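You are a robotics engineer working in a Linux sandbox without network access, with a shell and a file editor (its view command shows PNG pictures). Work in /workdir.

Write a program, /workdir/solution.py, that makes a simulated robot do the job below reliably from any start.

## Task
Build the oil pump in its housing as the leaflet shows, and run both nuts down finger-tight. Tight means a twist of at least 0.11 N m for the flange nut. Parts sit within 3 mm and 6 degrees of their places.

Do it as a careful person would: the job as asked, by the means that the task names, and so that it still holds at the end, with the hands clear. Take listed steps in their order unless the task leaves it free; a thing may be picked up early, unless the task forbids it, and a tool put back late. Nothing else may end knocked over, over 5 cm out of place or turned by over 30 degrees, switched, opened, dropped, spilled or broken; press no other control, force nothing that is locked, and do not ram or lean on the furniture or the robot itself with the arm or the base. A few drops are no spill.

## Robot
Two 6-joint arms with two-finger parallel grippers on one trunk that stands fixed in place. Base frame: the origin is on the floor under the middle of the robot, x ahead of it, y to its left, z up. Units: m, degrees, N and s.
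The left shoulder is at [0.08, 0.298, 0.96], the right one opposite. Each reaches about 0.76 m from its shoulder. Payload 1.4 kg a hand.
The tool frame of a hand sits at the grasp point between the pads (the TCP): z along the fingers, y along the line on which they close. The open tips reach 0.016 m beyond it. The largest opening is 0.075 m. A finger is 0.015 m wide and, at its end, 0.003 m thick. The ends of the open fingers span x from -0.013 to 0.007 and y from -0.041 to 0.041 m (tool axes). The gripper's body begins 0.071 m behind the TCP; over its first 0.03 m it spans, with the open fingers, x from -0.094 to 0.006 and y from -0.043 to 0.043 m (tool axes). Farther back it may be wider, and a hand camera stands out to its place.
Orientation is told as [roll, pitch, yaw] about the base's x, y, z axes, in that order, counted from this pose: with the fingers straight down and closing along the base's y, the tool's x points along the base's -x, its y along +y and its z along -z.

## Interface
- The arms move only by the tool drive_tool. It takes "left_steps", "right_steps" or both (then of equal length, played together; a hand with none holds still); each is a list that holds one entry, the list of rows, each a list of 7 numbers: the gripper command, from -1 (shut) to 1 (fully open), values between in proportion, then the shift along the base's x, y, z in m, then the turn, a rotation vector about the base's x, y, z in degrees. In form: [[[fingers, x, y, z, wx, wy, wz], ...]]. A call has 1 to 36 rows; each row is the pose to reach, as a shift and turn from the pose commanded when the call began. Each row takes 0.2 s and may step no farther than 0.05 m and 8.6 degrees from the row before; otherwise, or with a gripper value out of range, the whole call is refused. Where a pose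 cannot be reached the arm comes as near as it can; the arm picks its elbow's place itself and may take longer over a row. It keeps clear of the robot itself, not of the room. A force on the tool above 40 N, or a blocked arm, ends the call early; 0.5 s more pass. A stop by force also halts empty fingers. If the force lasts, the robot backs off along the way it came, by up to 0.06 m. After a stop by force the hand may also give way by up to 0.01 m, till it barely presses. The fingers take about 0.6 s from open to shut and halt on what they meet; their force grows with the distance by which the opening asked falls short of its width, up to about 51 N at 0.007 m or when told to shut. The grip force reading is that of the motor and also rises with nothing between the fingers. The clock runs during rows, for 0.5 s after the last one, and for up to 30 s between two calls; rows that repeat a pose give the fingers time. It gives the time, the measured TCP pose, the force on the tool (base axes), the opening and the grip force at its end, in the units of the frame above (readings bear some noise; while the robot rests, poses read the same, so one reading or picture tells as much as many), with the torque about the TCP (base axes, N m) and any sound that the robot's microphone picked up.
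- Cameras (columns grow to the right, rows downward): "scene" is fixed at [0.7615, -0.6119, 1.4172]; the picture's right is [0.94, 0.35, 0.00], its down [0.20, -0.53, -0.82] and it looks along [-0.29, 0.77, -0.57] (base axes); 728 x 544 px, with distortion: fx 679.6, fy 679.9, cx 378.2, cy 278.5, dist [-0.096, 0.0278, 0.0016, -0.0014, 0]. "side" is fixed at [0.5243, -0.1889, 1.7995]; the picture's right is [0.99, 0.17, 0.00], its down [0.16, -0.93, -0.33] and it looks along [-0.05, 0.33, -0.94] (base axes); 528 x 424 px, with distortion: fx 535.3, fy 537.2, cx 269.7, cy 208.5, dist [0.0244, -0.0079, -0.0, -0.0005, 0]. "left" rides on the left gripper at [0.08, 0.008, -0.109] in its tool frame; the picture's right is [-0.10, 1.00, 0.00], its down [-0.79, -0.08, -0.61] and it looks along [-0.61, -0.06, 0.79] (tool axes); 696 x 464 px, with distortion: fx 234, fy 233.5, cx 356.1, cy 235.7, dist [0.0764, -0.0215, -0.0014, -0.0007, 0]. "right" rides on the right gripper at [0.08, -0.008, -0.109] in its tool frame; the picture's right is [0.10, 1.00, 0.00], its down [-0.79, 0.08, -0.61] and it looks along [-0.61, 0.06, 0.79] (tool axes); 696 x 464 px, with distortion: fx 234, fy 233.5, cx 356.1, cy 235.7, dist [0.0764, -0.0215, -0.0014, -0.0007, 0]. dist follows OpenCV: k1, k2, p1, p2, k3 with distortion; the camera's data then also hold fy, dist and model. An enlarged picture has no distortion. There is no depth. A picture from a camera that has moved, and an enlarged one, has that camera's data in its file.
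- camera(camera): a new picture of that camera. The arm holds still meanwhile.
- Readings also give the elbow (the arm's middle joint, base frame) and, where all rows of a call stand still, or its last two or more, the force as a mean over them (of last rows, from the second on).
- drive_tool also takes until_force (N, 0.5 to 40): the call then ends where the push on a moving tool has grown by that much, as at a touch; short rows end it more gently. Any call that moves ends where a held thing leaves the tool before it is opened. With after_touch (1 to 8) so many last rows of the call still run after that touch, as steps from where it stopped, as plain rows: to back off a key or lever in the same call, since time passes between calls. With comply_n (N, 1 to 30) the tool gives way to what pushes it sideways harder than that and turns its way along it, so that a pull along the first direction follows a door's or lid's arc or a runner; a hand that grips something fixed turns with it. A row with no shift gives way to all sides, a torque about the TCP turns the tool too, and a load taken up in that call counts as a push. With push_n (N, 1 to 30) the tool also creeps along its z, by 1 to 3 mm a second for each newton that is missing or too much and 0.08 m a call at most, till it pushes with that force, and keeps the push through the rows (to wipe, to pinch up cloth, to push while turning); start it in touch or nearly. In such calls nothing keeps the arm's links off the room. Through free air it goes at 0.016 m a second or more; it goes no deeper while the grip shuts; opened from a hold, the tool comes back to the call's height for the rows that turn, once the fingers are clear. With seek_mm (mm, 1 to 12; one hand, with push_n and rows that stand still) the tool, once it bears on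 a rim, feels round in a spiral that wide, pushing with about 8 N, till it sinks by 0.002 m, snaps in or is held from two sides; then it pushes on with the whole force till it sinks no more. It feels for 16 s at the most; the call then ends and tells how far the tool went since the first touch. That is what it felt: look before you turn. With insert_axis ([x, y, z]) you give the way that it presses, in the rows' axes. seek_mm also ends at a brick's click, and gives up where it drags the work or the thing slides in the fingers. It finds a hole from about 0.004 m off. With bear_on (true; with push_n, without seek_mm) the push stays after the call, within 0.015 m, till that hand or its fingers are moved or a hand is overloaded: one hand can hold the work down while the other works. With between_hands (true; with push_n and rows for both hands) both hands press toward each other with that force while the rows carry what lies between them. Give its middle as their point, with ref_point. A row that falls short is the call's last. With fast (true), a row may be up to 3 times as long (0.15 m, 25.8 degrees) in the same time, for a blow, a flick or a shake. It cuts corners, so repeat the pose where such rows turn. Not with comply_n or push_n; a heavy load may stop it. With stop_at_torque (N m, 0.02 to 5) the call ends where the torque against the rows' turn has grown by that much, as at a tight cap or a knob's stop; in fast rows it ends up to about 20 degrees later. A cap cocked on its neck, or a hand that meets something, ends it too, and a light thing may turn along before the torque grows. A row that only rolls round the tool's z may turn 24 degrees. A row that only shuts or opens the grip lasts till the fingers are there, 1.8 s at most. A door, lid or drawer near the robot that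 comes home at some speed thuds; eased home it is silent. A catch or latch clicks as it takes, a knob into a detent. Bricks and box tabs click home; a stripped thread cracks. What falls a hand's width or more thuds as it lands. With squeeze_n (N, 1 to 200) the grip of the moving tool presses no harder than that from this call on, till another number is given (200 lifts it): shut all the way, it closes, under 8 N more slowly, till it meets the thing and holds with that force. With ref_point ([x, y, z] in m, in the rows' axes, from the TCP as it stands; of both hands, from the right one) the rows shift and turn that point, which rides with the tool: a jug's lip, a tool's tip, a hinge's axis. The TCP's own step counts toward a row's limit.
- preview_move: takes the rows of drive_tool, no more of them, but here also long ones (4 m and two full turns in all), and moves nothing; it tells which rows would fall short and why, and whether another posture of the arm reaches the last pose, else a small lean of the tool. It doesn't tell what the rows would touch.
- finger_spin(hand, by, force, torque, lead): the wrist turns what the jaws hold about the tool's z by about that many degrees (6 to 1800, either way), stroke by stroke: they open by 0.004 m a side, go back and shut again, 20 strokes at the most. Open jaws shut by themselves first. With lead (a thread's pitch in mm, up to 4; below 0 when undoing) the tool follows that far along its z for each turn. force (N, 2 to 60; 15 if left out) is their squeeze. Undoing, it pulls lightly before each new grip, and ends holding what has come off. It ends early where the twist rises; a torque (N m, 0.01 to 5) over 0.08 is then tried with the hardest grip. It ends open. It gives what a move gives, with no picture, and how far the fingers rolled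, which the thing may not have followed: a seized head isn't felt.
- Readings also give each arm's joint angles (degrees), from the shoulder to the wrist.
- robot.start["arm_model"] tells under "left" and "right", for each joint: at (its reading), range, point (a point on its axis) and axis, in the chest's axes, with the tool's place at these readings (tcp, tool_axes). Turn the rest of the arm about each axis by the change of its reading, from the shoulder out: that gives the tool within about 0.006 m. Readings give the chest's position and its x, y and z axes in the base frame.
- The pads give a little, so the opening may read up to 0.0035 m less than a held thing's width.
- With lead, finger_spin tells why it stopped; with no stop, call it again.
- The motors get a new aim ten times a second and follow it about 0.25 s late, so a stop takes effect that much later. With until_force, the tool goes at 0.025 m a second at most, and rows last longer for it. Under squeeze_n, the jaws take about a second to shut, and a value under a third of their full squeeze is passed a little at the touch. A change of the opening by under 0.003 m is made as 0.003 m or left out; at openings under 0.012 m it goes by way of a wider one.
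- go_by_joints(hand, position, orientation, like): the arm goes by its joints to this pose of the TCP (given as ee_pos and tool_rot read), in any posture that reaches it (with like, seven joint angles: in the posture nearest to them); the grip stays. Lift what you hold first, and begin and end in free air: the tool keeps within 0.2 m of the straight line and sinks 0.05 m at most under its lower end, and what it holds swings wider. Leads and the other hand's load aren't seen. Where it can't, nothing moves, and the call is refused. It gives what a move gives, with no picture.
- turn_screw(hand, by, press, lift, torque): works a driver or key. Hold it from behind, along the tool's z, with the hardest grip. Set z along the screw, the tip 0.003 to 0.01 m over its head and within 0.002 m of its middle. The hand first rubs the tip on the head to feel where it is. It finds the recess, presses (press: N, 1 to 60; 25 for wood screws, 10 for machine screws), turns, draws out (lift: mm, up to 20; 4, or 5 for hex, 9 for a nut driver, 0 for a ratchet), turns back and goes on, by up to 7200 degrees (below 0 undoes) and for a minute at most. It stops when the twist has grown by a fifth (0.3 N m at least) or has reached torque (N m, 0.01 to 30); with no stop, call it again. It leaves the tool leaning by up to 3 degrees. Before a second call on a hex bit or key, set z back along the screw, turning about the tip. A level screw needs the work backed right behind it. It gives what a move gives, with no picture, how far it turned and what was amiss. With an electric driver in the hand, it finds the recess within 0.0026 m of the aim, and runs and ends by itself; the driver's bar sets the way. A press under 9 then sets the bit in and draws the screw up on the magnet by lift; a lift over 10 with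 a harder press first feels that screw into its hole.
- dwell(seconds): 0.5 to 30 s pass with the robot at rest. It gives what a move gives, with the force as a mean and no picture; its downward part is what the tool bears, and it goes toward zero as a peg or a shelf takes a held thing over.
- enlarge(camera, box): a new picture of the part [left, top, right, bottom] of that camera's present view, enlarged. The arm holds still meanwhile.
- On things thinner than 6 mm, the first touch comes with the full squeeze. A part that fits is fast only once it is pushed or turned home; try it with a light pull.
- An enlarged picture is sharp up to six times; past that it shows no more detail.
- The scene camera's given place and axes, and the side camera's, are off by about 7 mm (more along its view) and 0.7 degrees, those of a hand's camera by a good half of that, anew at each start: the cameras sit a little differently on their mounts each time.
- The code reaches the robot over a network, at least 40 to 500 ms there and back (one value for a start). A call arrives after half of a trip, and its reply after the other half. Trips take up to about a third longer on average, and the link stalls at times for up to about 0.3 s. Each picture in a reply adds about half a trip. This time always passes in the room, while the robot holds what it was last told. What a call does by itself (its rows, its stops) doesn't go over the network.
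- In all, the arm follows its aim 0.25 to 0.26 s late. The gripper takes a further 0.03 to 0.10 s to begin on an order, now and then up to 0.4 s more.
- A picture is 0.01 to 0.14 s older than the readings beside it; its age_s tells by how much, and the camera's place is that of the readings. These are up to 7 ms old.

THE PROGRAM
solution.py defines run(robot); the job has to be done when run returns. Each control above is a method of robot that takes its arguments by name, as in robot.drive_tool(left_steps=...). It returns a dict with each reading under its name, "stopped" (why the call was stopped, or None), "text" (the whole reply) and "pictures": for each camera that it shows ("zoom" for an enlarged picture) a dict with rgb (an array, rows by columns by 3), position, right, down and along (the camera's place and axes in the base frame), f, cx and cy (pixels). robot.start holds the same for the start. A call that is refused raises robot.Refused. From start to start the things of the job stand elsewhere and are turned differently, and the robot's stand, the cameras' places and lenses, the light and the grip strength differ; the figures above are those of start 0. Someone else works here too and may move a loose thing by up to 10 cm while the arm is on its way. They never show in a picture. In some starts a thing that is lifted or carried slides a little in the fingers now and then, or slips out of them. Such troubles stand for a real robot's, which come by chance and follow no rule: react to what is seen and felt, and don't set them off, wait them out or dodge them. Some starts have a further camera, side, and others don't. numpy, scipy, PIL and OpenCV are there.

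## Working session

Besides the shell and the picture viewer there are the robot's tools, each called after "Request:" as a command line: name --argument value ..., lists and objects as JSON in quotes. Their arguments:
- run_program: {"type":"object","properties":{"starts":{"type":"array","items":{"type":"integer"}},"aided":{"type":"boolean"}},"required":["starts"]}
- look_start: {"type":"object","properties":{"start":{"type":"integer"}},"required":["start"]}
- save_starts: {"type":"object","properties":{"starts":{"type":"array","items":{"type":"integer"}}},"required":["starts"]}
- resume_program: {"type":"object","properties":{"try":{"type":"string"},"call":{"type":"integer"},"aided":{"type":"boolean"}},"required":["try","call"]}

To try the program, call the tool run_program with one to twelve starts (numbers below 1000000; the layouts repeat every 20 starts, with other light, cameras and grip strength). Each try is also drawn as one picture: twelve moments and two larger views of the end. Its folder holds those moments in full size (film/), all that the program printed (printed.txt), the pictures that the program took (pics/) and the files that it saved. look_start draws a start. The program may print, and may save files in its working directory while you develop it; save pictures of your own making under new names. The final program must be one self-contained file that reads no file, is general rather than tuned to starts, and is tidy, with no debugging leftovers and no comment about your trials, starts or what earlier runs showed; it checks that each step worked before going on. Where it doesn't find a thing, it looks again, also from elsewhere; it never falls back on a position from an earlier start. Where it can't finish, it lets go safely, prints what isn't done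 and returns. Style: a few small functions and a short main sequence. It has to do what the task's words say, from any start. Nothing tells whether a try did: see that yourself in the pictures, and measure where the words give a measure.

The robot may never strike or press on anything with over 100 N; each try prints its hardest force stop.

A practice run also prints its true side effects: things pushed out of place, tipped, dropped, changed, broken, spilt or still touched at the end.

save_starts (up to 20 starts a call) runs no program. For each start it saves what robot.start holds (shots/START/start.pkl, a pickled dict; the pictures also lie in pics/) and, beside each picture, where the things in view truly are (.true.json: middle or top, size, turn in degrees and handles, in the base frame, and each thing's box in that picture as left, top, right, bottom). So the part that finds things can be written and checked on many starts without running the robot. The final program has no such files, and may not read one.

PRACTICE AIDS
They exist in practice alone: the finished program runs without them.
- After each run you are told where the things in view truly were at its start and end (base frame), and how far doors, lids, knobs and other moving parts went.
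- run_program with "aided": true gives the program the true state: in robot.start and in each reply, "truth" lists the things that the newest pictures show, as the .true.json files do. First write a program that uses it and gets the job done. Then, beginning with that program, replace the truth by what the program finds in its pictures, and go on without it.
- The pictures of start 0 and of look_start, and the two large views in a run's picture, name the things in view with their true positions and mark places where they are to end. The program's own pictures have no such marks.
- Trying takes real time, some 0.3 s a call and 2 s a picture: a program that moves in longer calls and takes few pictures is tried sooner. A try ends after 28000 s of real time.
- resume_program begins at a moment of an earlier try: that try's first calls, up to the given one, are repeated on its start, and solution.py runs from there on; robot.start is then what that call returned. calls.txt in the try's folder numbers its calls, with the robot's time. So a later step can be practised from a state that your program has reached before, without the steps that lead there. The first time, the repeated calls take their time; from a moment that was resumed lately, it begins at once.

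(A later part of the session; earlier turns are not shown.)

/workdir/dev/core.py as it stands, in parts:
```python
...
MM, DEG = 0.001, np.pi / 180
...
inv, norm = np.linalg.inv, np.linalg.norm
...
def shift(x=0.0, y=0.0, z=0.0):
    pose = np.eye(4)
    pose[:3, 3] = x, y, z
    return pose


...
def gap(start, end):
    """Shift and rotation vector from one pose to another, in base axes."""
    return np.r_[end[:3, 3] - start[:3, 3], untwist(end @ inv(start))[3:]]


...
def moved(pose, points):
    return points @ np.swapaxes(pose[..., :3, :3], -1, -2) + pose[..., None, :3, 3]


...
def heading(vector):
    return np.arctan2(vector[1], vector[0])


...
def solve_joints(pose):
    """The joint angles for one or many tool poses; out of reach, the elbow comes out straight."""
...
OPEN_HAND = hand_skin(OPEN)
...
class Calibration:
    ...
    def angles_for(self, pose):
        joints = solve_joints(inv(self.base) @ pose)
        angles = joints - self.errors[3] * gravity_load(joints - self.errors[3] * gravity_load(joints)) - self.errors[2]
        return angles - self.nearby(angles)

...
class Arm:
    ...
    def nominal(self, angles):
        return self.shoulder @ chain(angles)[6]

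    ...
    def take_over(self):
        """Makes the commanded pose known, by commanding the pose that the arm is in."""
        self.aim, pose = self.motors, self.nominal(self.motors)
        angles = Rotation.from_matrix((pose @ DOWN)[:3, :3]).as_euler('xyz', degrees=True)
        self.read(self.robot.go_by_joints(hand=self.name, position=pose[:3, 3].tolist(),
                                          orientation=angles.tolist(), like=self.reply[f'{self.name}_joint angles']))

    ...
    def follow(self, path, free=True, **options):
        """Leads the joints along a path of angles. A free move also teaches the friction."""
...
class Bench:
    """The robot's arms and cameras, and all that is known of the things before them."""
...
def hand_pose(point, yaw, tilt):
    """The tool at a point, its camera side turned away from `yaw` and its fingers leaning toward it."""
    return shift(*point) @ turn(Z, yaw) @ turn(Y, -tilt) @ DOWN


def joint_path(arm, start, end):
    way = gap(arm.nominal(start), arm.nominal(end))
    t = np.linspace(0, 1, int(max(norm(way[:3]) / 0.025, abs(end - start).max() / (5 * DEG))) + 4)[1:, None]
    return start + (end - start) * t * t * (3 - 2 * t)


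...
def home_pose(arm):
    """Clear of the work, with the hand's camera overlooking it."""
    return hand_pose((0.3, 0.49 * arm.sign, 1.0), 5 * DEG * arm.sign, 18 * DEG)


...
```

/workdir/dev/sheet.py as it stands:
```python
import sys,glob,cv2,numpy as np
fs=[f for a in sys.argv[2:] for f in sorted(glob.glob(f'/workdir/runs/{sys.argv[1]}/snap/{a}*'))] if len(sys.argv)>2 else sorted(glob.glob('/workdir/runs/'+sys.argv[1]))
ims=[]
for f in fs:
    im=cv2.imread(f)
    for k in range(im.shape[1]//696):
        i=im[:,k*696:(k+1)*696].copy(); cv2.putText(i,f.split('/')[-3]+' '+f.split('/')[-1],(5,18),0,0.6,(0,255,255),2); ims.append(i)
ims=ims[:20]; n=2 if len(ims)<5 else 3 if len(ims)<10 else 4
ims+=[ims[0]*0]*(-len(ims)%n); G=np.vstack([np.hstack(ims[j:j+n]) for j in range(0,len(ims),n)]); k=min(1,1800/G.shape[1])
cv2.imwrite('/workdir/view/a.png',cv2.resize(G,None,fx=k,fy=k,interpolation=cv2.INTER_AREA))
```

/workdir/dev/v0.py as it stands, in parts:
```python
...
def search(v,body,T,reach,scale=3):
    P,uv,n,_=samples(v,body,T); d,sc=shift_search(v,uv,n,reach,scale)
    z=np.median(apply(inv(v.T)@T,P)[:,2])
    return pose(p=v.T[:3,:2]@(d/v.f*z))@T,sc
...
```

Request:
run_program --starts '[20,17,28,21,23,24,26,29,30,31]'

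```text
start 20: the program ran to its end; ended at 1107 s after 636 calls; force stops 0; side effects: none; picture: runs/015_start20/film.png
truly, at the start (base frame, m): outer rotor middle [0.551, 0.341, 0.75], turned 132.0 degrees; inner rotor middle [0.457, 0.005, 0.774], turned -114.0 degrees; relief plunger middle [0.368, 0.198, 0.75], turned 29.0 degrees; relief spring middle [0.385, 0.444, 0.751], turned -139.0 degrees; pump cover middle [0.679, 0.012, 0.752], turned 45.0 degrees; flange nut middle [0.62, 0.153, 0.745], turned -19.0 degrees; flange nut middle [0.529, 0.1, 0.745], turned -14.0 degrees
truly, at the end (base frame, m): inner rotor middle [0.532, 0.203, 0.79], turned -45.0 degrees; pump cover middle [0.529, 0.205, 0.796], turned -46.0 degrees; flange nut middle [0.62, 0.153, 0.745], turned -19.0 degrees; flange nut middle [0.576, 0.184, 0.804], turned 77.0 degrees
outer rotor: stopped in row 7 (left hand): the held thing left the tool; the commanded pose is now the measured one
outer rotor: stopped in row 15 (left hand): the held thing left the tool; the commanded pose is now the measured one
second nut: the second nut is not where it was
second nut: the second nut is not where it was
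second nut: the second nut is not where it was
second nut: the second nut is not where it was
second nut: the second nut is not where it was
second nut: the second nut is not where it was
second nut: the second nut is not where it was
second nut: the second nut is not where it was
Stopped: gave up on the second nut. Not done: fit the second nut, tighten the first nut, tighten the second nut

start 17: the program ran to its end; ended at 1666 s after 746 calls; force stops 0; side effects: none; picture: runs/015_start17/film.png
truly, at the start (base frame, m): outer rotor middle [0.419, -0.032, 0.75], turned -31.0 degrees; inner rotor middle [0.46, -0.173, 0.774], turned 154.0 degrees; relief plunger middle [0.486, 0.24, 0.75], turned 77.0 degrees; relief spring middle [0.571, 0.207, 0.751], turned 99.0 degrees; pump cover middle [0.568, -0.162, 0.752], turned -157.0 degrees; flange nut middle [0.435, -0.269, 0.745], turned 152.0 degrees; flange nut middle [0.344, -0.271, 0.745], turned 173.0 degrees; panel cover middle [0.49, -0.47, 0.768], turned -90.0 degrees; pump relay middle [0.63, -0.496, 0.764], turned -90.0 degrees; fan relay middle [0.63, -0.444, 0.764], turned -90.0 degrees; horn relay middle [0.63, -0.548, 0.764], turned -90.0 degrees; fan relay middle [0.63, -0.392, 0.764], turned -90.0 degrees
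truly, at the end (base frame, m): inner rotor middle [0.52, -0.034, 0.79], turned -177.0 degrees; pump cover middle [0.52, -0.031, 0.796], turned -90.0 degrees; flange nut middle [0.537, -0.077, 0.796], turned 167.0 degrees; flange nut middle [0.503, 0.017, 0.796], turned 174.0 degrees; panel cover middle [0.49, -0.47, 0.768], turned -90.0 degrees; pump relay middle [0.63, -0.496, 0.764], turned -90.0 degrees; fan relay middle [0.63, -0.444, 0.764], turned -90.0 degrees; horn relay middle [0.63, -0.548, 0.764], turned -90.0 degrees; fan relay middle [0.63, -0.392, 0.764], turned -90.0 degrees
outer rotor: something has been moved
The pump is built and both nuts are tight.

start 28: the program ran to its end; ended at 1572 s after 821 calls; force stops 0; side effects: none; picture: runs/015_start28/film.png
truly, at the start (base frame, m): outer rotor middle [0.358, 0.14, 0.75], turned -106.0 degrees; inner rotor middle [0.669, -0.093, 0.774], turned -99.0 degrees; relief plunger middle [0.502, 0.146, 0.75], turned 104.0 degrees; relief spring middle [0.602, 0.022, 0.751], turned -113.0 degrees; pump cover middle [0.348, 0.024, 0.752], turned -50.0 degrees; flange nut middle [0.642, -0.157, 0.745], turned 82.0 degrees; flange nut middle [0.453, -0.034, 0.745], turned -123.0 degrees; panel cover middle [0.49, -0.47, 0.768], turned -90.0 degrees; fan relay middle [0.63, -0.444, 0.764], turned -90.0 degrees; fan relay middle [0.63, -0.392, 0.764], turned -90.0 degrees; pump relay middle [0.63, -0.496, 0.764], turned -90.0 degrees; horn relay middle [0.63, -0.548, 0.764], turned -90.0 degrees
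truly, at the end (base frame, m): inner rotor middle [0.52, -0.034, 0.79], turned -92.0 degrees; pump cover middle [0.519, -0.031, 0.796], turned -90.0 degrees; flange nut middle [0.537, -0.077, 0.796], turned 102.0 degrees; flange nut middle [0.503, 0.017, 0.796], turned 161.0 degrees; panel cover middle [0.49, -0.47, 0.768], turned -90.0 degrees; pump relay middle [0.63, -0.496, 0.764], turned -90.0 degrees; fan relay middle [0.63, -0.444, 0.764], turned -90.0 degrees; horn relay middle [0.63, -0.548, 0.764], turned -90.0 degrees; fan relay middle [0.63, -0.392, 0.764], turned -90.0 degrees
inner rotor: the inner rotor is not where it was
The pump is built and both nuts are tight.

start 21: the program ran to its end; ended at 1481 s after 752 calls; force stops 0; side effects: none; picture: runs/015_start21/film.png
truly, at the start (base frame, m): outer rotor middle [0.411, 0.26, 0.75], turned 93.0 degrees; inner rotor middle [0.464, -0.094, 0.782], turned 129.0 degrees; relief plunger middle [0.526, 0.202, 0.75], turned -106.0 degrees; relief spring middle [0.473, 0.065, 0.751], turned 155.0 degrees; pump cover middle [0.494, -0.204, 0.752], turned -98.0 degrees; flange nut middle [0.654, -0.085, 0.745], turned -40.0 degrees; flange nut middle [0.442, 0.02, 0.745], turned 32.0 degrees; panel cover middle [0.49, -0.47, 0.768], turned -90.0 degrees; fan relay middle [0.63, -0.444, 0.764], turned -90.0 degrees; fan relay middle [0.63, -0.392, 0.764], turned -90.0 degrees; pump relay middle [0.63, -0.496, 0.764], turned -90.0 degrees; horn relay middle [0.63, -0.548, 0.764], turned -90.0 degrees
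truly, at the end (base frame, m): inner rotor middle [0.52, -0.034, 0.79], turned 88.0 degrees; pump cover middle [0.52, -0.03, 0.796], turned -90.0 degrees; flange nut middle [0.537, -0.077, 0.796], turned -71.0 degrees; flange nut middle [0.503, 0.017, 0.796], turned -24.0 degrees; panel cover middle [0.49, -0.47, 0.768], turned -90.0 degrees; pump relay middle [0.63, -0.496, 0.764], turned -90.0 degrees; horn relay middle [0.63, -0.548, 0.764], turned -90.0 degrees; fan relay middle [0.63, -0.444, 0.764], turned -90.0 degrees; fan relay middle [0.63, -0.392, 0.764], turned -90.0 degrees
The pump is built and both nuts are tight.

start 23: the program ran to its end; ended at 1356 s after 682 calls; force stops 0; side effects: none; picture: runs/015_start23/film.png
truly, at the start (base frame, m): outer rotor middle [0.394, 0.102, 0.75], turned 150.0 degrees; inner rotor middle [0.526, -0.206, 0.782], turned -60.0 degrees; relief plunger middle [0.461, 0.132, 0.75], turned -176.0 degrees; relief spring middle [0.642, -0.037, 0.751], turned 147.0 degrees; pump cover middle [0.479, -0.378, 0.752], turned -74.0 degrees; flange nut middle [0.351, -0.12, 0.745], turned -15.0 degrees; flange nut middle [0.51, -0.009, 0.745], turned 114.0 degrees
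truly, at the end (base frame, m): inner rotor middle [0.52, -0.134, 0.79], turned -90.0 degrees; pump cover middle [0.52, -0.131, 0.796], turned -90.0 degrees; flange nut middle [0.503, -0.083, 0.796], turned -15.0 degrees; flange nut middle [0.537, -0.177, 0.796], turned 89.0 degrees; panel cover middle [0.49, -0.57, 0.768], turned -90.0 degrees; fan relay middle [0.63, -0.492, 0.764], turned -90.0 degrees; fan relay middle [0.63, -0.544, 0.764], turned -90.0 degrees; pump relay middle [0.63, -0.596, 0.764], turned -90.0 degrees; horn relay middle [0.63, -0.648, 0.764], turned -90.0 degrees
The pump is built and both nuts are tight.

start 24: the program ran to its end; ended at 1651 s after 734 calls; force stops 0; side effects: none; picture: runs/015_start24/film.png
truly, at the start (base frame, m): outer rotor middle [0.57, 0.186, 0.75], turned -2.0 degrees; inner rotor middle [0.531, -0.208, 0.782], turned 28.0 degrees; relief plunger middle [0.517, 0.078, 0.75], turned 1.0 degrees; relief spring middle [0.661, 0.057, 0.751], turned 6.0 degrees; pump cover middle [0.439, -0.014, 0.752], turned -31.0 degrees; flange nut middle [0.569, -0.339, 0.745], turned 43.0 degrees; flange nut middle [0.618, -0.21, 0.745], turned -73.0 degrees; panel cover middle [0.49, -0.57, 0.768], turned -90.0 degrees; fan relay middle [0.63, -0.492, 0.764], turned -90.0 degrees; fan relay middle [0.63, -0.544, 0.764], turned -90.0 degrees
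truly, at the end (base frame, m): inner rotor middle [0.52, -0.134, 0.79], turned 0.0 degrees; pump cover middle [0.52, -0.131, 0.796], turned -89.0 degrees; flange nut middle [0.503, -0.083, 0.796], turned 45.0 degrees; flange nut middle [0.537, -0.177, 0.796], turned -91.0 degrees; panel cover middle [0.49, -0.57, 0.768], turned -90.0 degrees; fan relay middle [0.63, -0.492, 0.764], turned -90.0 degrees; fan relay middle [0.63, -0.544, 0.764], turned -90.0 degrees; pump relay middle [0.63, -0.596, 0.764], turned -90.0 degrees; horn relay middle [0.63, -0.648, 0.764], turned -90.0 degrees
The pump is built and both nuts are tight.

start 26: the program ran to its end; ended at 1714 s after 862 calls; force stops 0; side effects: none; picture: runs/015_start26/film.png
truly, at the start (base frame, m): outer rotor middle [0.581, -0.236, 0.75], turned -61.0 degrees; inner rotor middle [0.519, 0.189, 0.774], turned -170.0 degrees; relief plunger middle [0.437, -0.033, 0.75], turned 127.0 degrees; relief spring middle [0.4, 0.018, 0.751], turned 89.0 degrees; pump cover middle [0.4, -0.155, 0.752], turned 147.0 degrees; flange nut middle [0.556, -0.391, 0.745], turned 20.0 degrees; flange nut middle [0.516, -0.181, 0.745], turned 11.0 degrees; panel cover middle [0.49, -0.52, 0.768], turned -90.0 degrees
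truly, at the end (base frame, m): inner rotor middle [0.52, -0.084, 0.79], turned 179.0 degrees; pump cover middle [0.519, -0.081, 0.796], turned -90.0 degrees; flange nut middle [0.503, -0.033, 0.796], turned 114.0 degrees; flange nut middle [0.537, -0.127, 0.796], turned -84.0 degrees; panel cover middle [0.49, -0.52, 0.768], turned -90.0 degrees; fan relay middle [0.63, -0.494, 0.764], turned -90.0 degrees; fan relay middle [0.63, -0.442, 0.764], turned -90.0 degrees; pump relay middle [0.63, -0.546, 0.764], turned -90.0 degrees; horn relay middle [0.63, -0.598, 0.764], turned -90.0 degrees
spring: something has been moved
The pump is built and both nuts are tight.

start 29: the program ran to its end; ended at 1481 s after 679 calls; force stops 0; side effects: none; picture: runs/015_start29/film.png
truly, at the start (base frame, m): outer rotor middle [0.376, 0.038, 0.75], turned 9.0 degrees; inner rotor middle [0.351, -0.23, 0.774], turned 80.0 degrees; relief plunger middle [0.456, 0.03, 0.75], turned 48.0 degrees; relief spring middle [0.599, 0.089, 0.751], turned -173.0 degrees; pump cover middle [0.558, -0.301, 0.752], turned 29.0 degrees; flange nut middle [0.411, -0.279, 0.745], turned -135.0 degrees; flange nut middle [0.495, 0.002, 0.745], turned -64.0 degrees; panel cover middle [0.49, -0.57, 0.768], turned -90.0 degrees; fan relay middle [0.63, -0.492, 0.764], turned -90.0 degrees; fan relay middle [0.63, -0.544, 0.764], turned -90.0 degrees
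truly, at the end (base frame, m): inner rotor middle [0.52, -0.134, 0.79], turned 91.0 degrees; pump cover middle [0.52, -0.13, 0.796], turned -90.0 degrees; flange nut middle [0.537, -0.177, 0.796], turned -156.0 degrees; flange nut middle [0.503, -0.083, 0.796], turned -66.0 degrees; panel cover middle [0.49, -0.57, 0.768], turned -90.0 degrees; fan relay middle [0.63, -0.492, 0.764], turned -90.0 degrees; fan relay middle [0.63, -0.544, 0.764], turned -90.0 degrees; pump relay middle [0.63, -0.596, 0.764], turned -90.0 degrees; horn relay middle [0.63, -0.648, 0.764], turned -90.0 degrees
outer rotor: stopped in row 6 (right hand): the held thing left the tool; the commanded pose is now the measured one
outer rotor: stopped in row 7 (right hand): the held thing left the tool; the commanded pose is now the measured one
The pump is built and both nuts are tight.

start 30: the program ran to its end; ended at 1396 s after 694 calls; force stops 0; side effects: none; picture: runs/015_start30/film.png
truly, at the start (base frame, m): outer rotor middle [0.425, 0.131, 0.75], turned 42.0 degrees; inner rotor middle [0.349, -0.191, 0.774], turned -150.0 degrees; relief plunger middle [0.432, -0.232, 0.75], turned 155.0 degrees; relief spring middle [0.555, 0.11, 0.751], turned -142.0 degrees; pump cover middle [0.618, -0.259, 0.752], turned 84.0 degrees; flange nut middle [0.485, 0.031, 0.745], turned -112.0 degrees; flange nut middle [0.385, -0.298, 0.745], turned 1.0 degrees; panel cover middle [0.49, -0.57, 0.768], turned -90.0 degrees
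truly, at the end (base frame, m): inner rotor middle [0.52, -0.134, 0.79], turned 180.0 degrees; pump cover middle [0.52, -0.131, 0.796], turned -90.0 degrees; flange nut middle [0.503, -0.083, 0.796], turned -135.0 degrees; flange nut middle [0.537, -0.177, 0.796], turned 19.0 degrees; panel cover middle [0.49, -0.57, 0.768], turned -90.0 degrees; fan relay middle [0.63, -0.492, 0.764], turned -90.0 degrees; fan relay middle [0.63, -0.544, 0.764], turned -90.0 degrees; pump relay middle [0.63, -0.596, 0.764], turned -90.0 degrees
The pump is built and both nuts are tight.

start 31: the program ran to its end; ended at 1684 s after 798 calls; force stops 0; side effects: none; picture: runs/015_start31/film.png
truly, at the start (base frame, m): outer rotor middle [0.387, 0.219, 0.75], turned -143.0 degrees; inner rotor middle [0.536, 0.272, 0.774], turned 134.0 degrees; relief plunger middle [0.483, 0.341, 0.75], turned -141.0 degrees; relief spring middle [0.403, -0.076, 0.751], turned 120.0 degrees; pump cover middle [0.625, 0.007, 0.752], turned -88.0 degrees; flange nut middle [0.303, -0.189, 0.745], turned -73.0 degrees; flange nut middle [0.504, 0.157, 0.745], turned -178.0 degrees; panel cover middle [0.49, -0.42, 0.768], turned -90.0 degrees; fan relay middle [0.63, -0.394, 0.764], turned -90.0 degrees; pump relay middle [0.63, -0.446, 0.764], turned -90.0 degrees; fan relay middle [0.63, -0.342, 0.764], turned -90.0 degrees; horn relay middle [0.63, -0.498, 0.764], turned -90.0 degrees
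truly, at the end (base frame, m): inner rotor middle [0.52, 0.016, 0.79], turned 89.0 degrees; pump cover middle [0.52, 0.02, 0.796], turned -91.0 degrees; flange nut middle [0.537, -0.027, 0.796], turned -83.0 degrees; flange nut middle [0.503, 0.067, 0.796], turned 157.0 degrees; panel cover middle [0.49, -0.42, 0.768], turned -90.0 degrees; horn relay middle [0.63, -0.498, 0.764], turned -90.0 degrees; pump relay middle [0.63, -0.446, 0.764], turned -90.0 degrees; fan relay middle [0.63, -0.394, 0.764], turned -90.0 degrees; fan relay middle [0.63, -0.342, 0.764], turned -90.0 degrees
first nut: the fingers do not get round the first nut
first nut: the fingers do not get round the first nut
first nut: the fingers do not get round the first nut
The pump is built and both nuts are tight.
```

```bash
cd /workdir/runs; cat > /workdir/dev/lg <<'E'
#!/bin/bash
grep -vE "${4:-vote|spots|AT }" /workdir/runs/$1/log.txt | awk -F'[][ ]' -v a=$2 -v b=$3 '$2>=a && $2<=b' | cut -c1-150
E
chmod +x /workdir/dev/lg; grep TROUBLE 015_start{20,28,31}/log.txt | cut -c1-90; grep -vE "vote|spots|AT " 015_start20/log.txt | tail -14 | cut -c1-150; ls 015_start20/snap | tail -5; cd ../dev; python sheet.py 015_start20 $(ls ../runs/015_start20/snap | grep refit_second | tail -2 | cut -c1-10)
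```

```text
015_start20/log.txt:[80 146] TROUBLE stopped in row 7 (left hand): the held thing left the
015_start20/log.txt:[114 204] TROUBLE stopped in row 15 (left hand): the held thing left t
015_start20/log.txt:[520 874] TROUBLE the second nut is not where it was
015_start20/log.txt:[536 904] TROUBLE the second nut is not where it was
015_start20/log.txt:[552 936] TROUBLE the second nut is not where it was
015_start20/log.txt:[568 969] TROUBLE the second nut is not where it was
015_start20/log.txt:[584 1001] TROUBLE the second nut is not where it was
015_start20/log.txt:[600 1032] TROUBLE the second nut is not where it was
015_start20/log.txt:[616 1063] TROUBLE the second nut is not where it was
015_start20/log.txt:[632 1094] TROUBLE the second nut is not where it was
015_start28/log.txt:[126 204] TROUBLE the inner rotor is not where it was
015_start31/log.txt:[369 678] TROUBLE the fingers do not get round the first nut
015_start31/log.txt:[410 730] TROUBLE the fingers do not get round the first nut
015_start31/log.txt:[451 783] TROUBLE the fingers do not get round the first nut
[612 1063] travel left 0.96 [ 50.22  -6.71 -27.5   -1.44 -10.98  -1.17]
[615 1063] bearing left 0.5582 [ 1.39  1.72 -0.48  0.09 -0.11  0.15]
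[616 1063] refit second nut [] [0. 0. 0. 0. 0. 0.]
[616 1063] TROUBLE the second nut is not where it was
[618 1074] travel left 0.945 [ 1.65 -1.98  1.26 -0.41 -0.36 -0.25]
[624 1077] bearing left 0.7265 [ 0.45 -0.89  0.93 -0.03 -0.1  -0.07]
[624 1077] bearing right 0.6379 [-0.02  0.11 -0.25 -0.04 -0.02  0.  ]
[626 1077] recognise 10 [0.94, 0.96] [[621.0, 157.0, 740.0], [622.0, 157.0, 740.0]]
[626 1077] plan second nut 7.9087 left 282 24 True [0.49 0.23 0.8 ]
[628 1094] travel left 0.96 [ 51.93  -7.79 -27.53  -1.5  -11.7   -1.61]
[631 1094] bearing left 0.5768 [ 1.11  1.45 -0.59  0.08 -0.08  0.14]
[632 1094] refit second nut [] [ 0.  0.  0. -0. -0. -0.]
[632 1094] TROUBLE the second nut is not where it was
[634 1105] travel left 0.945 [ 1.08 -1.91  0.74 -0.47 -0.32 -0.25]
0610_survey.jpg
0616_refit_second_nut.jpg
0626_recognise_10.jpg
0626_survey.jpg
0632_refit_second_nut.jpg
```

View /workdir/view/a.png

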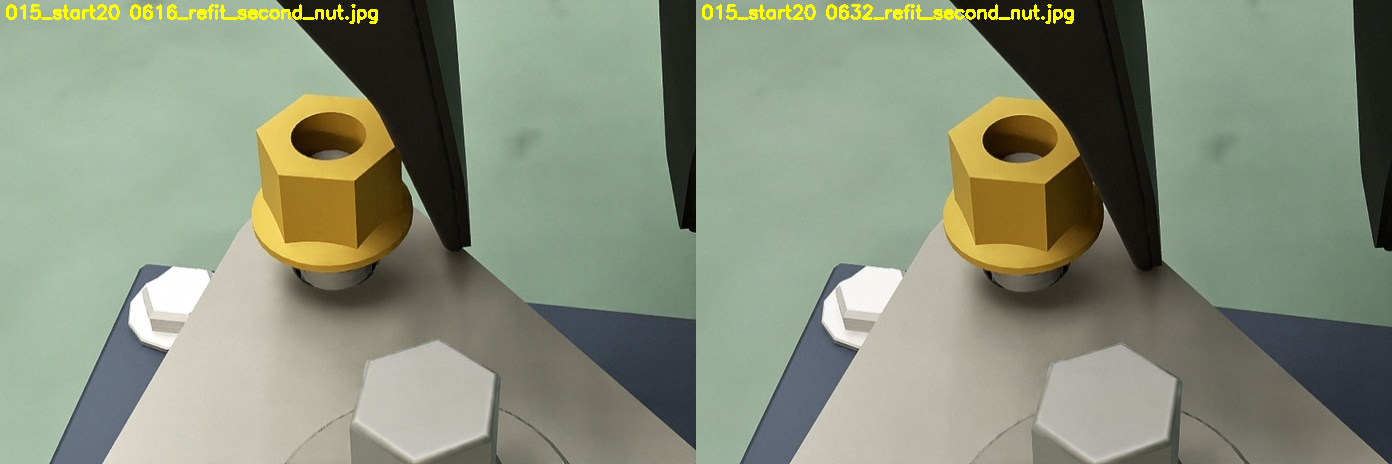

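```bash
cd /workdir/dev; ./lg 015_start31 335 490 "vote|spots|AT |bearing right" | head -50; ./lg 015_start28 118 145; python sheet.py 015_start31 035 039; cp ../view/a.png ../view/b.png;  python sheet.py 015_start28 0126
```

```text
[338 639] bearing left 0.7077 [-0.17 -0.87 -0.02 -0.04 -0.03 -0.02]
[338 639] plan first nut 2.9109 right 330 30 True [ 0.54 -0.02  0.8 ]
[339 648] TEXT drive_tool None ["right hand out of reach, approached as far as the arm can: row 20 (row 20: the arm would meet the robot's body; short
[339 648] travel right 0.84 [  3.08   1.26 -32.47   0.21  -0.82   0.06]
[343 648] refit first nut [0.97] [-1.05 -0.4   1.22 -0.   -0.08 -0.58]
[344 651] TEXT drive_tool None ["right hand out of reach, approached as far as the arm can: row 1 (row 1: the arm would meet the robot's body; short b
[345 652] TEXT drive_tool None ["right hand out of reach, approached as far as the arm can: row 1 (row 1: the arm would meet the robot's body; short b
[346 653] TEXT drive_tool None ["right hand out of reach, approached as far as the arm can: row 1 (row 1: the arm would meet the robot's body; short b
[347 654] TEXT drive_tool None ["right hand out of reach, approached as far as the arm can: row 1 (row 1: the arm would meet the robot's body; short b
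[348 655] TEXT drive_tool None ["right hand out of reach, approached as far as the arm can: row 1 (row 1: the arm would meet the robot's body; short b
[349 656] TEXT drive_tool None ["right hand out of reach, approached as far as the arm can: row 1 (row 1: the arm would meet the robot's body; short b
[350 658] TEXT drive_tool None ["right hand out of reach, approached as far as the arm can: row 1 (row 1: the arm would meet the robot's body; short b
[351 658] TEXT drive_tool None ["right hand out of reach, approached as far as the arm can: row 1 (row 1: the arm would meet the robot's body; short b
[352 660] TEXT drive_tool None ["right hand out of reach, approached as far as the arm can: row 1 (row 1: the arm would meet the robot's body; short b
[353 661] TEXT drive_tool None ["right hand out of reach, approached as far as the arm can: row 1 (row 1: the arm would meet the robot's body; short b
[354 662] TEXT drive_tool None ["right hand out of reach, approached as far as the arm can: row 1 (row 1: the arm would meet the robot's body; short b
[355 663] TEXT drive_tool None ["right hand out of reach, approached as far as the arm can: row 1 (row 1: the arm would meet the robot's body; short b
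[356 665] TEXT drive_tool None ["right hand out of reach, approached as far as the arm can: row 7 (row 7: the arm would meet the robot's body; short b
[357 665] refit first nut [0.96] [ 0.28  0.53  0.84 -0.02 -0.13 -0.14]
[358 666] TEXT drive_tool None ["right hand out of reach, approached as far as the arm can: row 1 (row 1: the arm would meet the robot's body; short b
[359 668] TEXT drive_tool None ["right hand out of reach, approached as far as the arm can: row 1 (row 1: the arm would meet the robot's body; short b
[360 669] TEXT drive_tool None ["right hand out of reach, approached as far as the arm can: row 1 (row 1: the arm would meet the robot's body; short b
[361 670] TEXT drive_tool None ["right hand out of reach, approached as far as the arm can: row 1 (row 1: the arm would meet the robot's body; short b
[362 671] TEXT drive_tool None ["right hand out of reach, approached as far as the arm can: row 1 (row 1: the arm would meet the robot's body; short b
[363 672] TEXT drive_tool None ["right hand out of reach, approached as far as the arm can: row 1 (row 1: the arm would meet the robot's body; short b
[364 673] TEXT drive_tool None ["right hand out of reach, approached as far as the arm can: row 1 (row 1: the arm would meet the robot's body; short b
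[365 674] TEXT drive_tool None ["right hand out of reach, approached as far as the arm can: row 1 (row 1: the arm would meet the robot's body; short b
[366 675] TEXT drive_tool None ["right hand out of reach, approached as far as the arm can: row 1 (row 1: the arm would meet the robot's body; short b
[367 676] TEXT drive_tool None ["right hand out of reach, approached as far as the arm can: row 1 (row 1: the arm would meet the robot's body; short b
[368 677] TEXT drive_tool None ["right hand out of reach, approached as far as the arm can: row 1 (row 1: the arm would meet the robot's body; short b
[369 678] TEXT drive_tool None ["right hand out of reach, approached as far as the arm can: row 1 (row 1: the arm would meet the robot's body; short b
[369 678] at grip [  8.53   4.86 -47.58   1.5   -2.93  -0.44]
[369 678] TROUBLE the fingers do not get round the first nut
[370 684] travel right 0.84 [  0.48   2.24 -32.6   -1.52  -4.74  -0.9 ]
[371 685] TEXT drive_tool None ['right hand out of reach, approached as far as the arm can: row 1 (row 1: joint 4 at its end (1 is at the shoulder); s
[376 686] bearing left 0.7104 [ 0.22 -0.28 -0.16 -0.   -0.04  0.01]
[377 692] travel right 0.84 [ 0.02 -0.89  5.37 -0.77  0.09  0.82]
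[379 694] plan first nut 2.5108 right 330 30 True [ 0.54 -0.02  0.8 ]
[380 700] TEXT drive_tool None ["right hand out of reach, approached as far as the arm can: row 19 (row 19: the arm would meet the robot's body; short
[380 700] travel right 0.84 [  8.97   3.73 -31.59   1.23  -2.11   0.4 ]
[384 700] refit first nut [0.96] [-0.78 -0.78 -0.32 -0.03 -0.02  0.08]
[385 703] TEXT drive_tool None ["right hand out of reach, approached as far as the arm can: row 1 (row 1: the arm would meet the robot's body; short b
[386 704] TEXT drive_tool None ["right hand out of reach, approached as far as the arm can: row 1 (row 1: the arm would meet the robot's body; short b
[387 705] TEXT drive_tool None ["right hand out of reach, approached as far as the arm can: row 1 (row 1: the arm would meet the robot's body; short b
[388 706] TEXT drive_tool None ["right hand out of reach, approached as far as the arm can: row 1 (row 1: the arm would meet the robot's body; short b
[389 708] TEXT drive_tool None ["right hand out of reach, approached as far as the arm can: row 1 (row 1: the arm would meet the robot's body; short b
[390 708] TEXT drive_tool None ["right hand out of reach, approached as far as the arm can: row 1 (row 1: the arm would meet the robot's body; short b
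[391 710] TEXT drive_tool None ["right hand out of reach, approached as far as the arm can: row 1 (row 1: the arm would meet the robot's body; short b
[392 711] TEXT drive_tool None ["right hand out of reach, approached as far as the arm can: row 1 (row 1: the arm would meet the robot's body; short b
[393 712] TEXT drive_tool None ["right hand out of reach, approached as far as the arm can: row 1 (row 1: the arm would meet the robot's body; short b
[121 194] bearing left 0.9043 [-0.52 -0.4  -0.37 -0.    0.02 -0.05]
[121 194] bearing right 0.8648 [-0.55 -0.76 -0.18 -0.03  0.01  0.05]
[121 194] plan inner rotor 2.831 right 300 48 True [ 0.51 -0.04  0.76]
[122 204] travel right 0.84 [-3.77 -0.14 -9.26 -0.26  1.26  0.13]
[125 204] bearing right 0.0 [ 0.  0.  0. -0.  0.  0.]
[126 204] refit inner rotor [0.36] [-1.48 -4.07 -1.96  0.13 -0.01 -0.56]
[126 204] TROUBLE the inner rotor is not where it was
[127 211] travel right 0.84 [ 0.09 -0.32 -6.58  0.93  1.22 -0.28]
[133 213] bearing left 0.8958 [ 0.34 -0.32 -0.02  0.02 -0.06 -0.06]
[133 213] bearing right 0.861 [-0.1  -0.47 -0.23 -0.02 -0.01  0.02]
[134 213] recognise 40 [0.17] [[89.0, -247.0, 753.0]]
[136 213] recognise 40 [0.9, 0.96] [[658.0, -97.0, 740.0], [658.0, -97.0, 740.0]]
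[136 213] plan inner rotor 2.8319 right 300 48 True [ 0.51 -0.04  0.76]
[137 227] travel right 0.84 [-2.6   2.38 -2.63 -0.09  0.52  0.29]
[140 227] bearing right 1.0 [ 0.41  0.1   0.41  0.02 -0.08  0.01]
[141 227] refit inner rotor [0.9] [ 0.93 -3.22 -1.75  0.12 -0.18 -0.2 ]
[145 234] refit inner rotor [0.93] [-0.2   1.76 -0.16 -0.04  0.06 -0.1 ]
```

View /workdir/view/b.png

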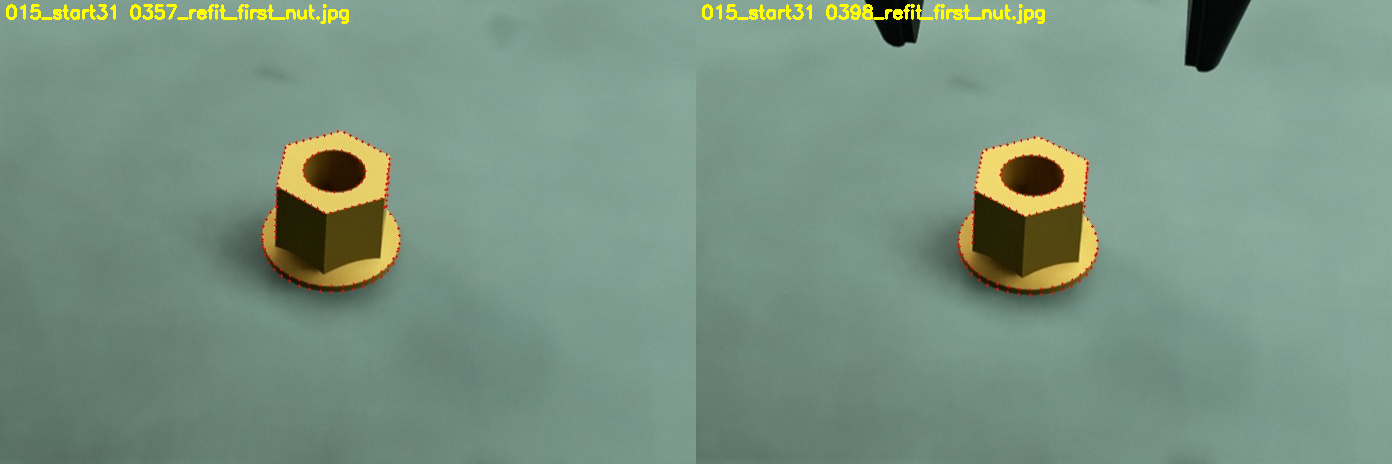

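View /workdir/view/a.png

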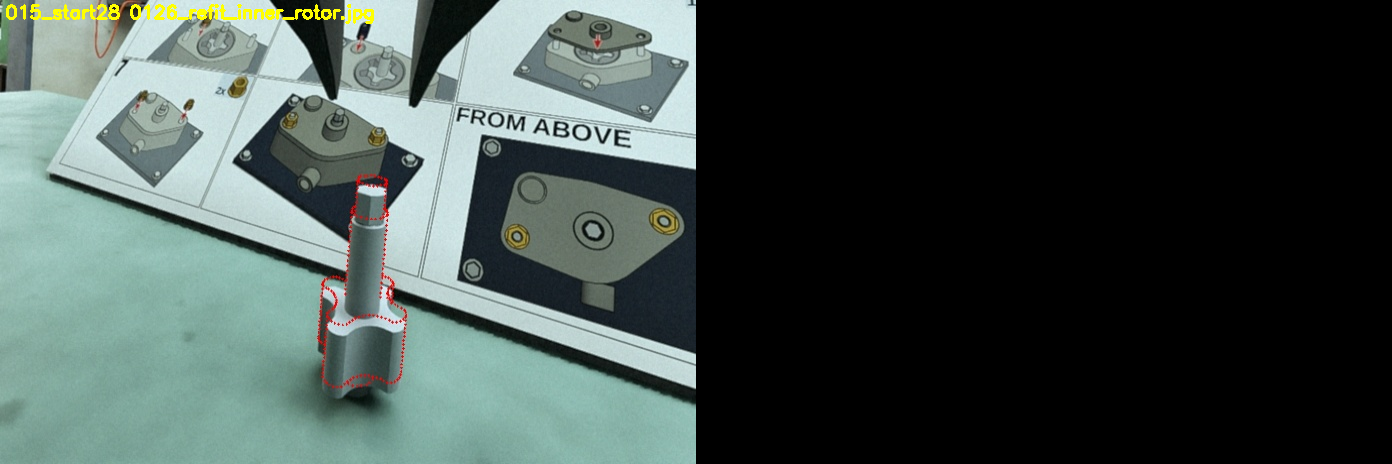

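```bash
cd /workdir/dev; cp core.py core15.py; grep -h "out of reach" ../runs/01[45]*/log.txt | sed -E 's/.*row [0-9]+: ([^;]*);.*/\1/' | sort | uniq -c; grep -c "out of reach" ../runs/015*/log.txt; grep -m1 "would meet" ../runs/015_start31/log.txt; cat core.py > ../solution.py; cat >> ../solution.py <<'E'

def run(robot):
    import pickle
    robot=Log(robot); b=Bench(robot); arm=b.arms[1]; out=[]
    for a in b.arms:
        a.take_over(); a.follow(joint_path(a,a.angles,a.model.angles_for(home_pose(a)))); a.take_over()
    for y in 0.05,-0.1,-0.2,-0.3,-0.45:
        for z in 0.76,0.82,0.88,0.95:
            for tilt in 0,20,45:
                poses=[hand_pose((x,y,z),heading((x-.06,y+.3)),tilt*DEG) for x in np.arange(0.42,0.18,-0.008)]
                rows=[[1,*(gap(arm.nominal(arm.aim),p)/[1,1,1,DEG,DEG,DEG]).tolist()] for p in poses]
                out.append((y,z,tilt,poses,robot.preview_move(right_steps=[rows])['text']))
    pickle.dump(out,open('probe.pkl','wb'))
E
```

```text
      3 joint 4 at its end (1 is at the shoulder)
     78 the arm would meet the robot's body
../runs/015_start17/log.txt:0
../runs/015_start20/log.txt:0
../runs/015_start21/log.txt:0
../runs/015_start23/log.txt:0
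../runs/015_start24/log.txt:0
../runs/015_start26/log.txt:0
../runs/015_start28/log.txt:0
../runs/015_start29/log.txt:0
../runs/015_start30/log.txt:0
../runs/015_start31/log.txt:81
[339 648] TEXT drive_tool None ["right hand out of reach, approached as far as the arm can: row 20 (row 20: the arm would meet the robot's body; short by 0.009 m and 0.0 degrees)"]
```

Request:
run_program --starts '[31]' --aided true

```text
start 31: the program ran to its end; ended at 30 s after 66 calls; force stops 0; side effects: none; picture: runs/016_start31/film.png
truly, at the start (base frame, m): outer rotor middle [0.387, 0.219, 0.75], turned -143.0 degrees; inner rotor middle [0.536, 0.272, 0.774], turned 134.0 degrees; relief plunger middle [0.483, 0.341, 0.75], turned -141.0 degrees; relief spring middle [0.403, -0.076, 0.751], turned 120.0 degrees; pump cover middle [0.625, 0.007, 0.752], turned -88.0 degrees; flange nut middle [0.303, -0.189, 0.745], turned -73.0 degrees; flange nut middle [0.504, 0.157, 0.745], turned -178.0 degrees; panel cover middle [0.49, -0.42, 0.768], turned -90.0 degrees; fan relay middle [0.63, -0.394, 0.764], turned -90.0 degrees; pump relay middle [0.63, -0.446, 0.764], turned -90.0 degrees; fan relay middle [0.63, -0.342, 0.764], turned -90.0 degrees; horn relay middle [0.63, -0.498, 0.764], turned -90.0 degrees
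truly, at the end (base frame, m): outer rotor middle [0.387, 0.219, 0.75], turned -143.0 degrees; inner rotor middle [0.536, 0.272, 0.774], turned 134.0 degrees; relief plunger middle [0.483, 0.341, 0.75], turned -141.0 degrees; relief spring middle [0.403, -0.076, 0.751], turned 120.0 degrees; pump cover middle [0.625, 0.007, 0.752], turned -88.0 degrees; flange nut middle [0.303, -0.189, 0.745], turned -73.0 degrees; flange nut middle [0.504, 0.157, 0.745], turned -178.0 degrees; panel cover middle [0.49, -0.42, 0.768], turned -90.0 degrees; horn relay middle [0.63, -0.498, 0.764], turned -90.0 degrees; pump relay middle [0.63, -0.446, 0.764], turned -90.0 degrees; fan relay middle [0.63, -0.394, 0.764], turned -90.0 degrees; fan relay middle [0.63, -0.342, 0.764], turned -90.0 degrees
```

```bash
cd /workdir/dev; python - <<'E'
import pickle
O=pickle.load(open('../runs/016_start31/probe.pkl','rb'))
for o in O[25:27]: print(o[:3],o[4][:900])
E
```

```text
(-0.2, 0.76, 20) right hand would fall short: row 18, 19, 20, 21, 22, 23, 24, 25, 26, 27, 28, 29, 30 (row 18: the arm would meet the robot's body; short by 0.007 m and 1.0 degrees; no clear posture reaches the last pose from here)
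(-0.2, 0.76, 45) right hand would fall short: row 16, 17, 18, 19, 20, 21, 22, 23, 24, 25, 26, 27, 28, 29, 30 (row 16: the arm would meet the robot's body; short by 0.011 m and 1.0 degrees; no clear posture reaches the last pose from here)
```

```bash
cd /workdir/dev; python - <<'E'
import pickle,re
from core import *
O=pickle.load(open('../runs/016_start31/probe.pkl','rb'))
for y,z,t,P,txt in O:
    m=re.search(r'\(row (\d+): ([^;]*)',txt)
    if not m: print(y,z,t,'ok'); continue
    p=P[int(m.group(1))-1]; s=moved(p,OPEN_HAND); k=s[:,0].argmin()
    print(y,z,t,round(p[0,3],3),m.group(2)[:14],(s[k]*1e3).round(),(solve_joints(inv(shift(.06,-.3,.96))@p)/DEG)[1:4].round())
E
```

```text
0.05 0.76 0 0.42 the arm can't  [328.  -5. 885.] [ 86. -76.  -9.]
0.05 0.76 20 0.228 the arm would  [143. -69. 852.] [ 34.  24. -79.]
0.05 0.76 45 0.236 the arm would  [125. -99. 959.] [  29.   50. -124.]
0.05 0.82 0 0.42 joint 4 at its [328.  -5. 945.] [ 79. -76.  -3.]
0.05 0.82 20 0.22 the arm would  [137. -71. 912.] [ 25.  22. -67.]
0.05 0.82 45 0.236 the arm would  [ 125.  -99. 1019.] [  16.   48. -109.]
0.05 0.88 0 0.42 joint 4 at its [ 328.   -5. 1005.] [ 73. -76.   3.]
0.05 0.88 20 ok
0.05 0.88 45 ok
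0.05 0.95 0 0.42 joint 4 at its [ 328.   -5. 1075.] [ 66. -76.  10.]
0.05 0.95 20 ok
0.05 0.95 45 ok
-0.1 0.76 0 0.212 the arm would  [ 129. -168.  896.] [ 26.  39. -65.]
-0.1 0.76 20 0.252 the arm would  [ 134. -187.  852.] [ 17.  53. -91.]
-0.1 0.76 45 0.276 the arm would  [ 120. -200.  959.] [  20.   73. -138.]
-0.1 0.82 0 0.204 the arm would  [ 123. -170.  945.] [ 16.  36. -51.]
-0.1 0.82 20 0.212 the arm would  [ 105. -200.  912.] [ -0.  54. -74.]
-0.1 0.82 45 0.276 the arm would  [ 120. -200. 1019.] [  -3.   70. -112.]
-0.1 0.88 0 ok
-0.1 0.88 20 ok
-0.1 0.88 45 ok
-0.1 0.95 0 ok
-0.1 0.95 20 ok
-0.1 0.95 45 ok
-0.2 0.76 0 0.196 the arm would  [  97. -241.  885.] [ 14.  59. -73.]
-0.2 0.76 20 0.284 the arm would  [ 142. -236.  852.] [ 12.  61. -93.]
-0.2 0.76 45 0.3 the arm would  [ 119. -241.  959.] [  17.   81. -143.]
-0.2 0.82 0 0.196 the arm would  [  97. -241.  945.] [  0.  54. -54.]
-0.2 0.82 20 0.204 the arm would  [  71. -262.  912.] [-20.  69. -69.]
-0.2 0.82 45 0.308 the arm would  [ 127. -239. 1019.] [ -10.   76. -111.]
-0.2 0.88 0 ok
-0.2 0.88 20 0.236 the arm would  [  98. -250.  972.] [-21.  55. -53.]
-0.2 0.88 45 0.228 the arm would  [  55. -266. 1079.] [-54.  76. -67.]
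-0.2 0.95 0 ok
-0.2 0.95 20 ok
-0.2 0.95 45 0.26 the arm would  [  83. -253. 1149.] [-45.  58. -58.]
-0.3 0.76 0 0.196 the arm would  [  92. -325.  885.] [  8.  67. -75.]
-0.3 0.76 20 0.292 the arm would  [ 148. -308.  852.] [ 10.  64. -94.]
-0.3 0.76 45 0.316 the arm would  [ 134. -332.  959.] [  17.   82. -144.]
-0.3 0.82 0 0.22 the arm would  [ 116. -325.  945.] [ -2.  56. -54.]
-0.3 0.82 20 0.228 the arm would  [  84. -308.  912.] [-22.  71. -68.]
-0.3 0.82 45 0.316 the arm would  [ 134. -332. 1019.] [ -14.   78. -110.]
-0.3 0.88 0 0.212 the arm would  [ 108. -325. 1005.] [-12.  49. -37.]
-0.3 0.88 20 0.26 the arm would  [ 116. -308.  972.] [-22.  55. -53.]
-0.3 0.88 45 0.26 the arm would  [  78. -332. 1079.] [-52.  75. -68.]
-0.3 0.95 0 ok
-0.3 0.95 20 0.22 the arm would  [  76. -308. 1042.] [-35.  46. -30.]
-0.3 0.95 45 0.284 the arm would  [ 102. -332. 1149.] [-45.  58. -58.]
-0.45 0.76 0 ok
-0.45 0.76 20 0.284 the arm would  [ 150. -391.  852.] [ 16.  55. -91.]
-0.45 0.76 45 0.3 the arm would  [ 128. -380.  959.] [  19.   76. -140.]
-0.45 0.82 0 ok
-0.45 0.82 20 ok
-0.45 0.82 45 0.3 the arm would  [ 128. -380. 1019.] [  -6.   73. -112.]
-0.45 0.88 0 ok
-0.45 0.88 20 0.196 the arm would  [  81. -360.  972.] [-21.  55. -53.]
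-0.45 0.88 45 0.204 the arm would  [  55. -341. 1079.] [-48.  75. -71.]
-0.45 0.95 0 ok
-0.45 0.95 20 ok
-0.45 0.95 45 0.228 the arm would  [  71. -352. 1149.] [-45.  58. -58.]
```

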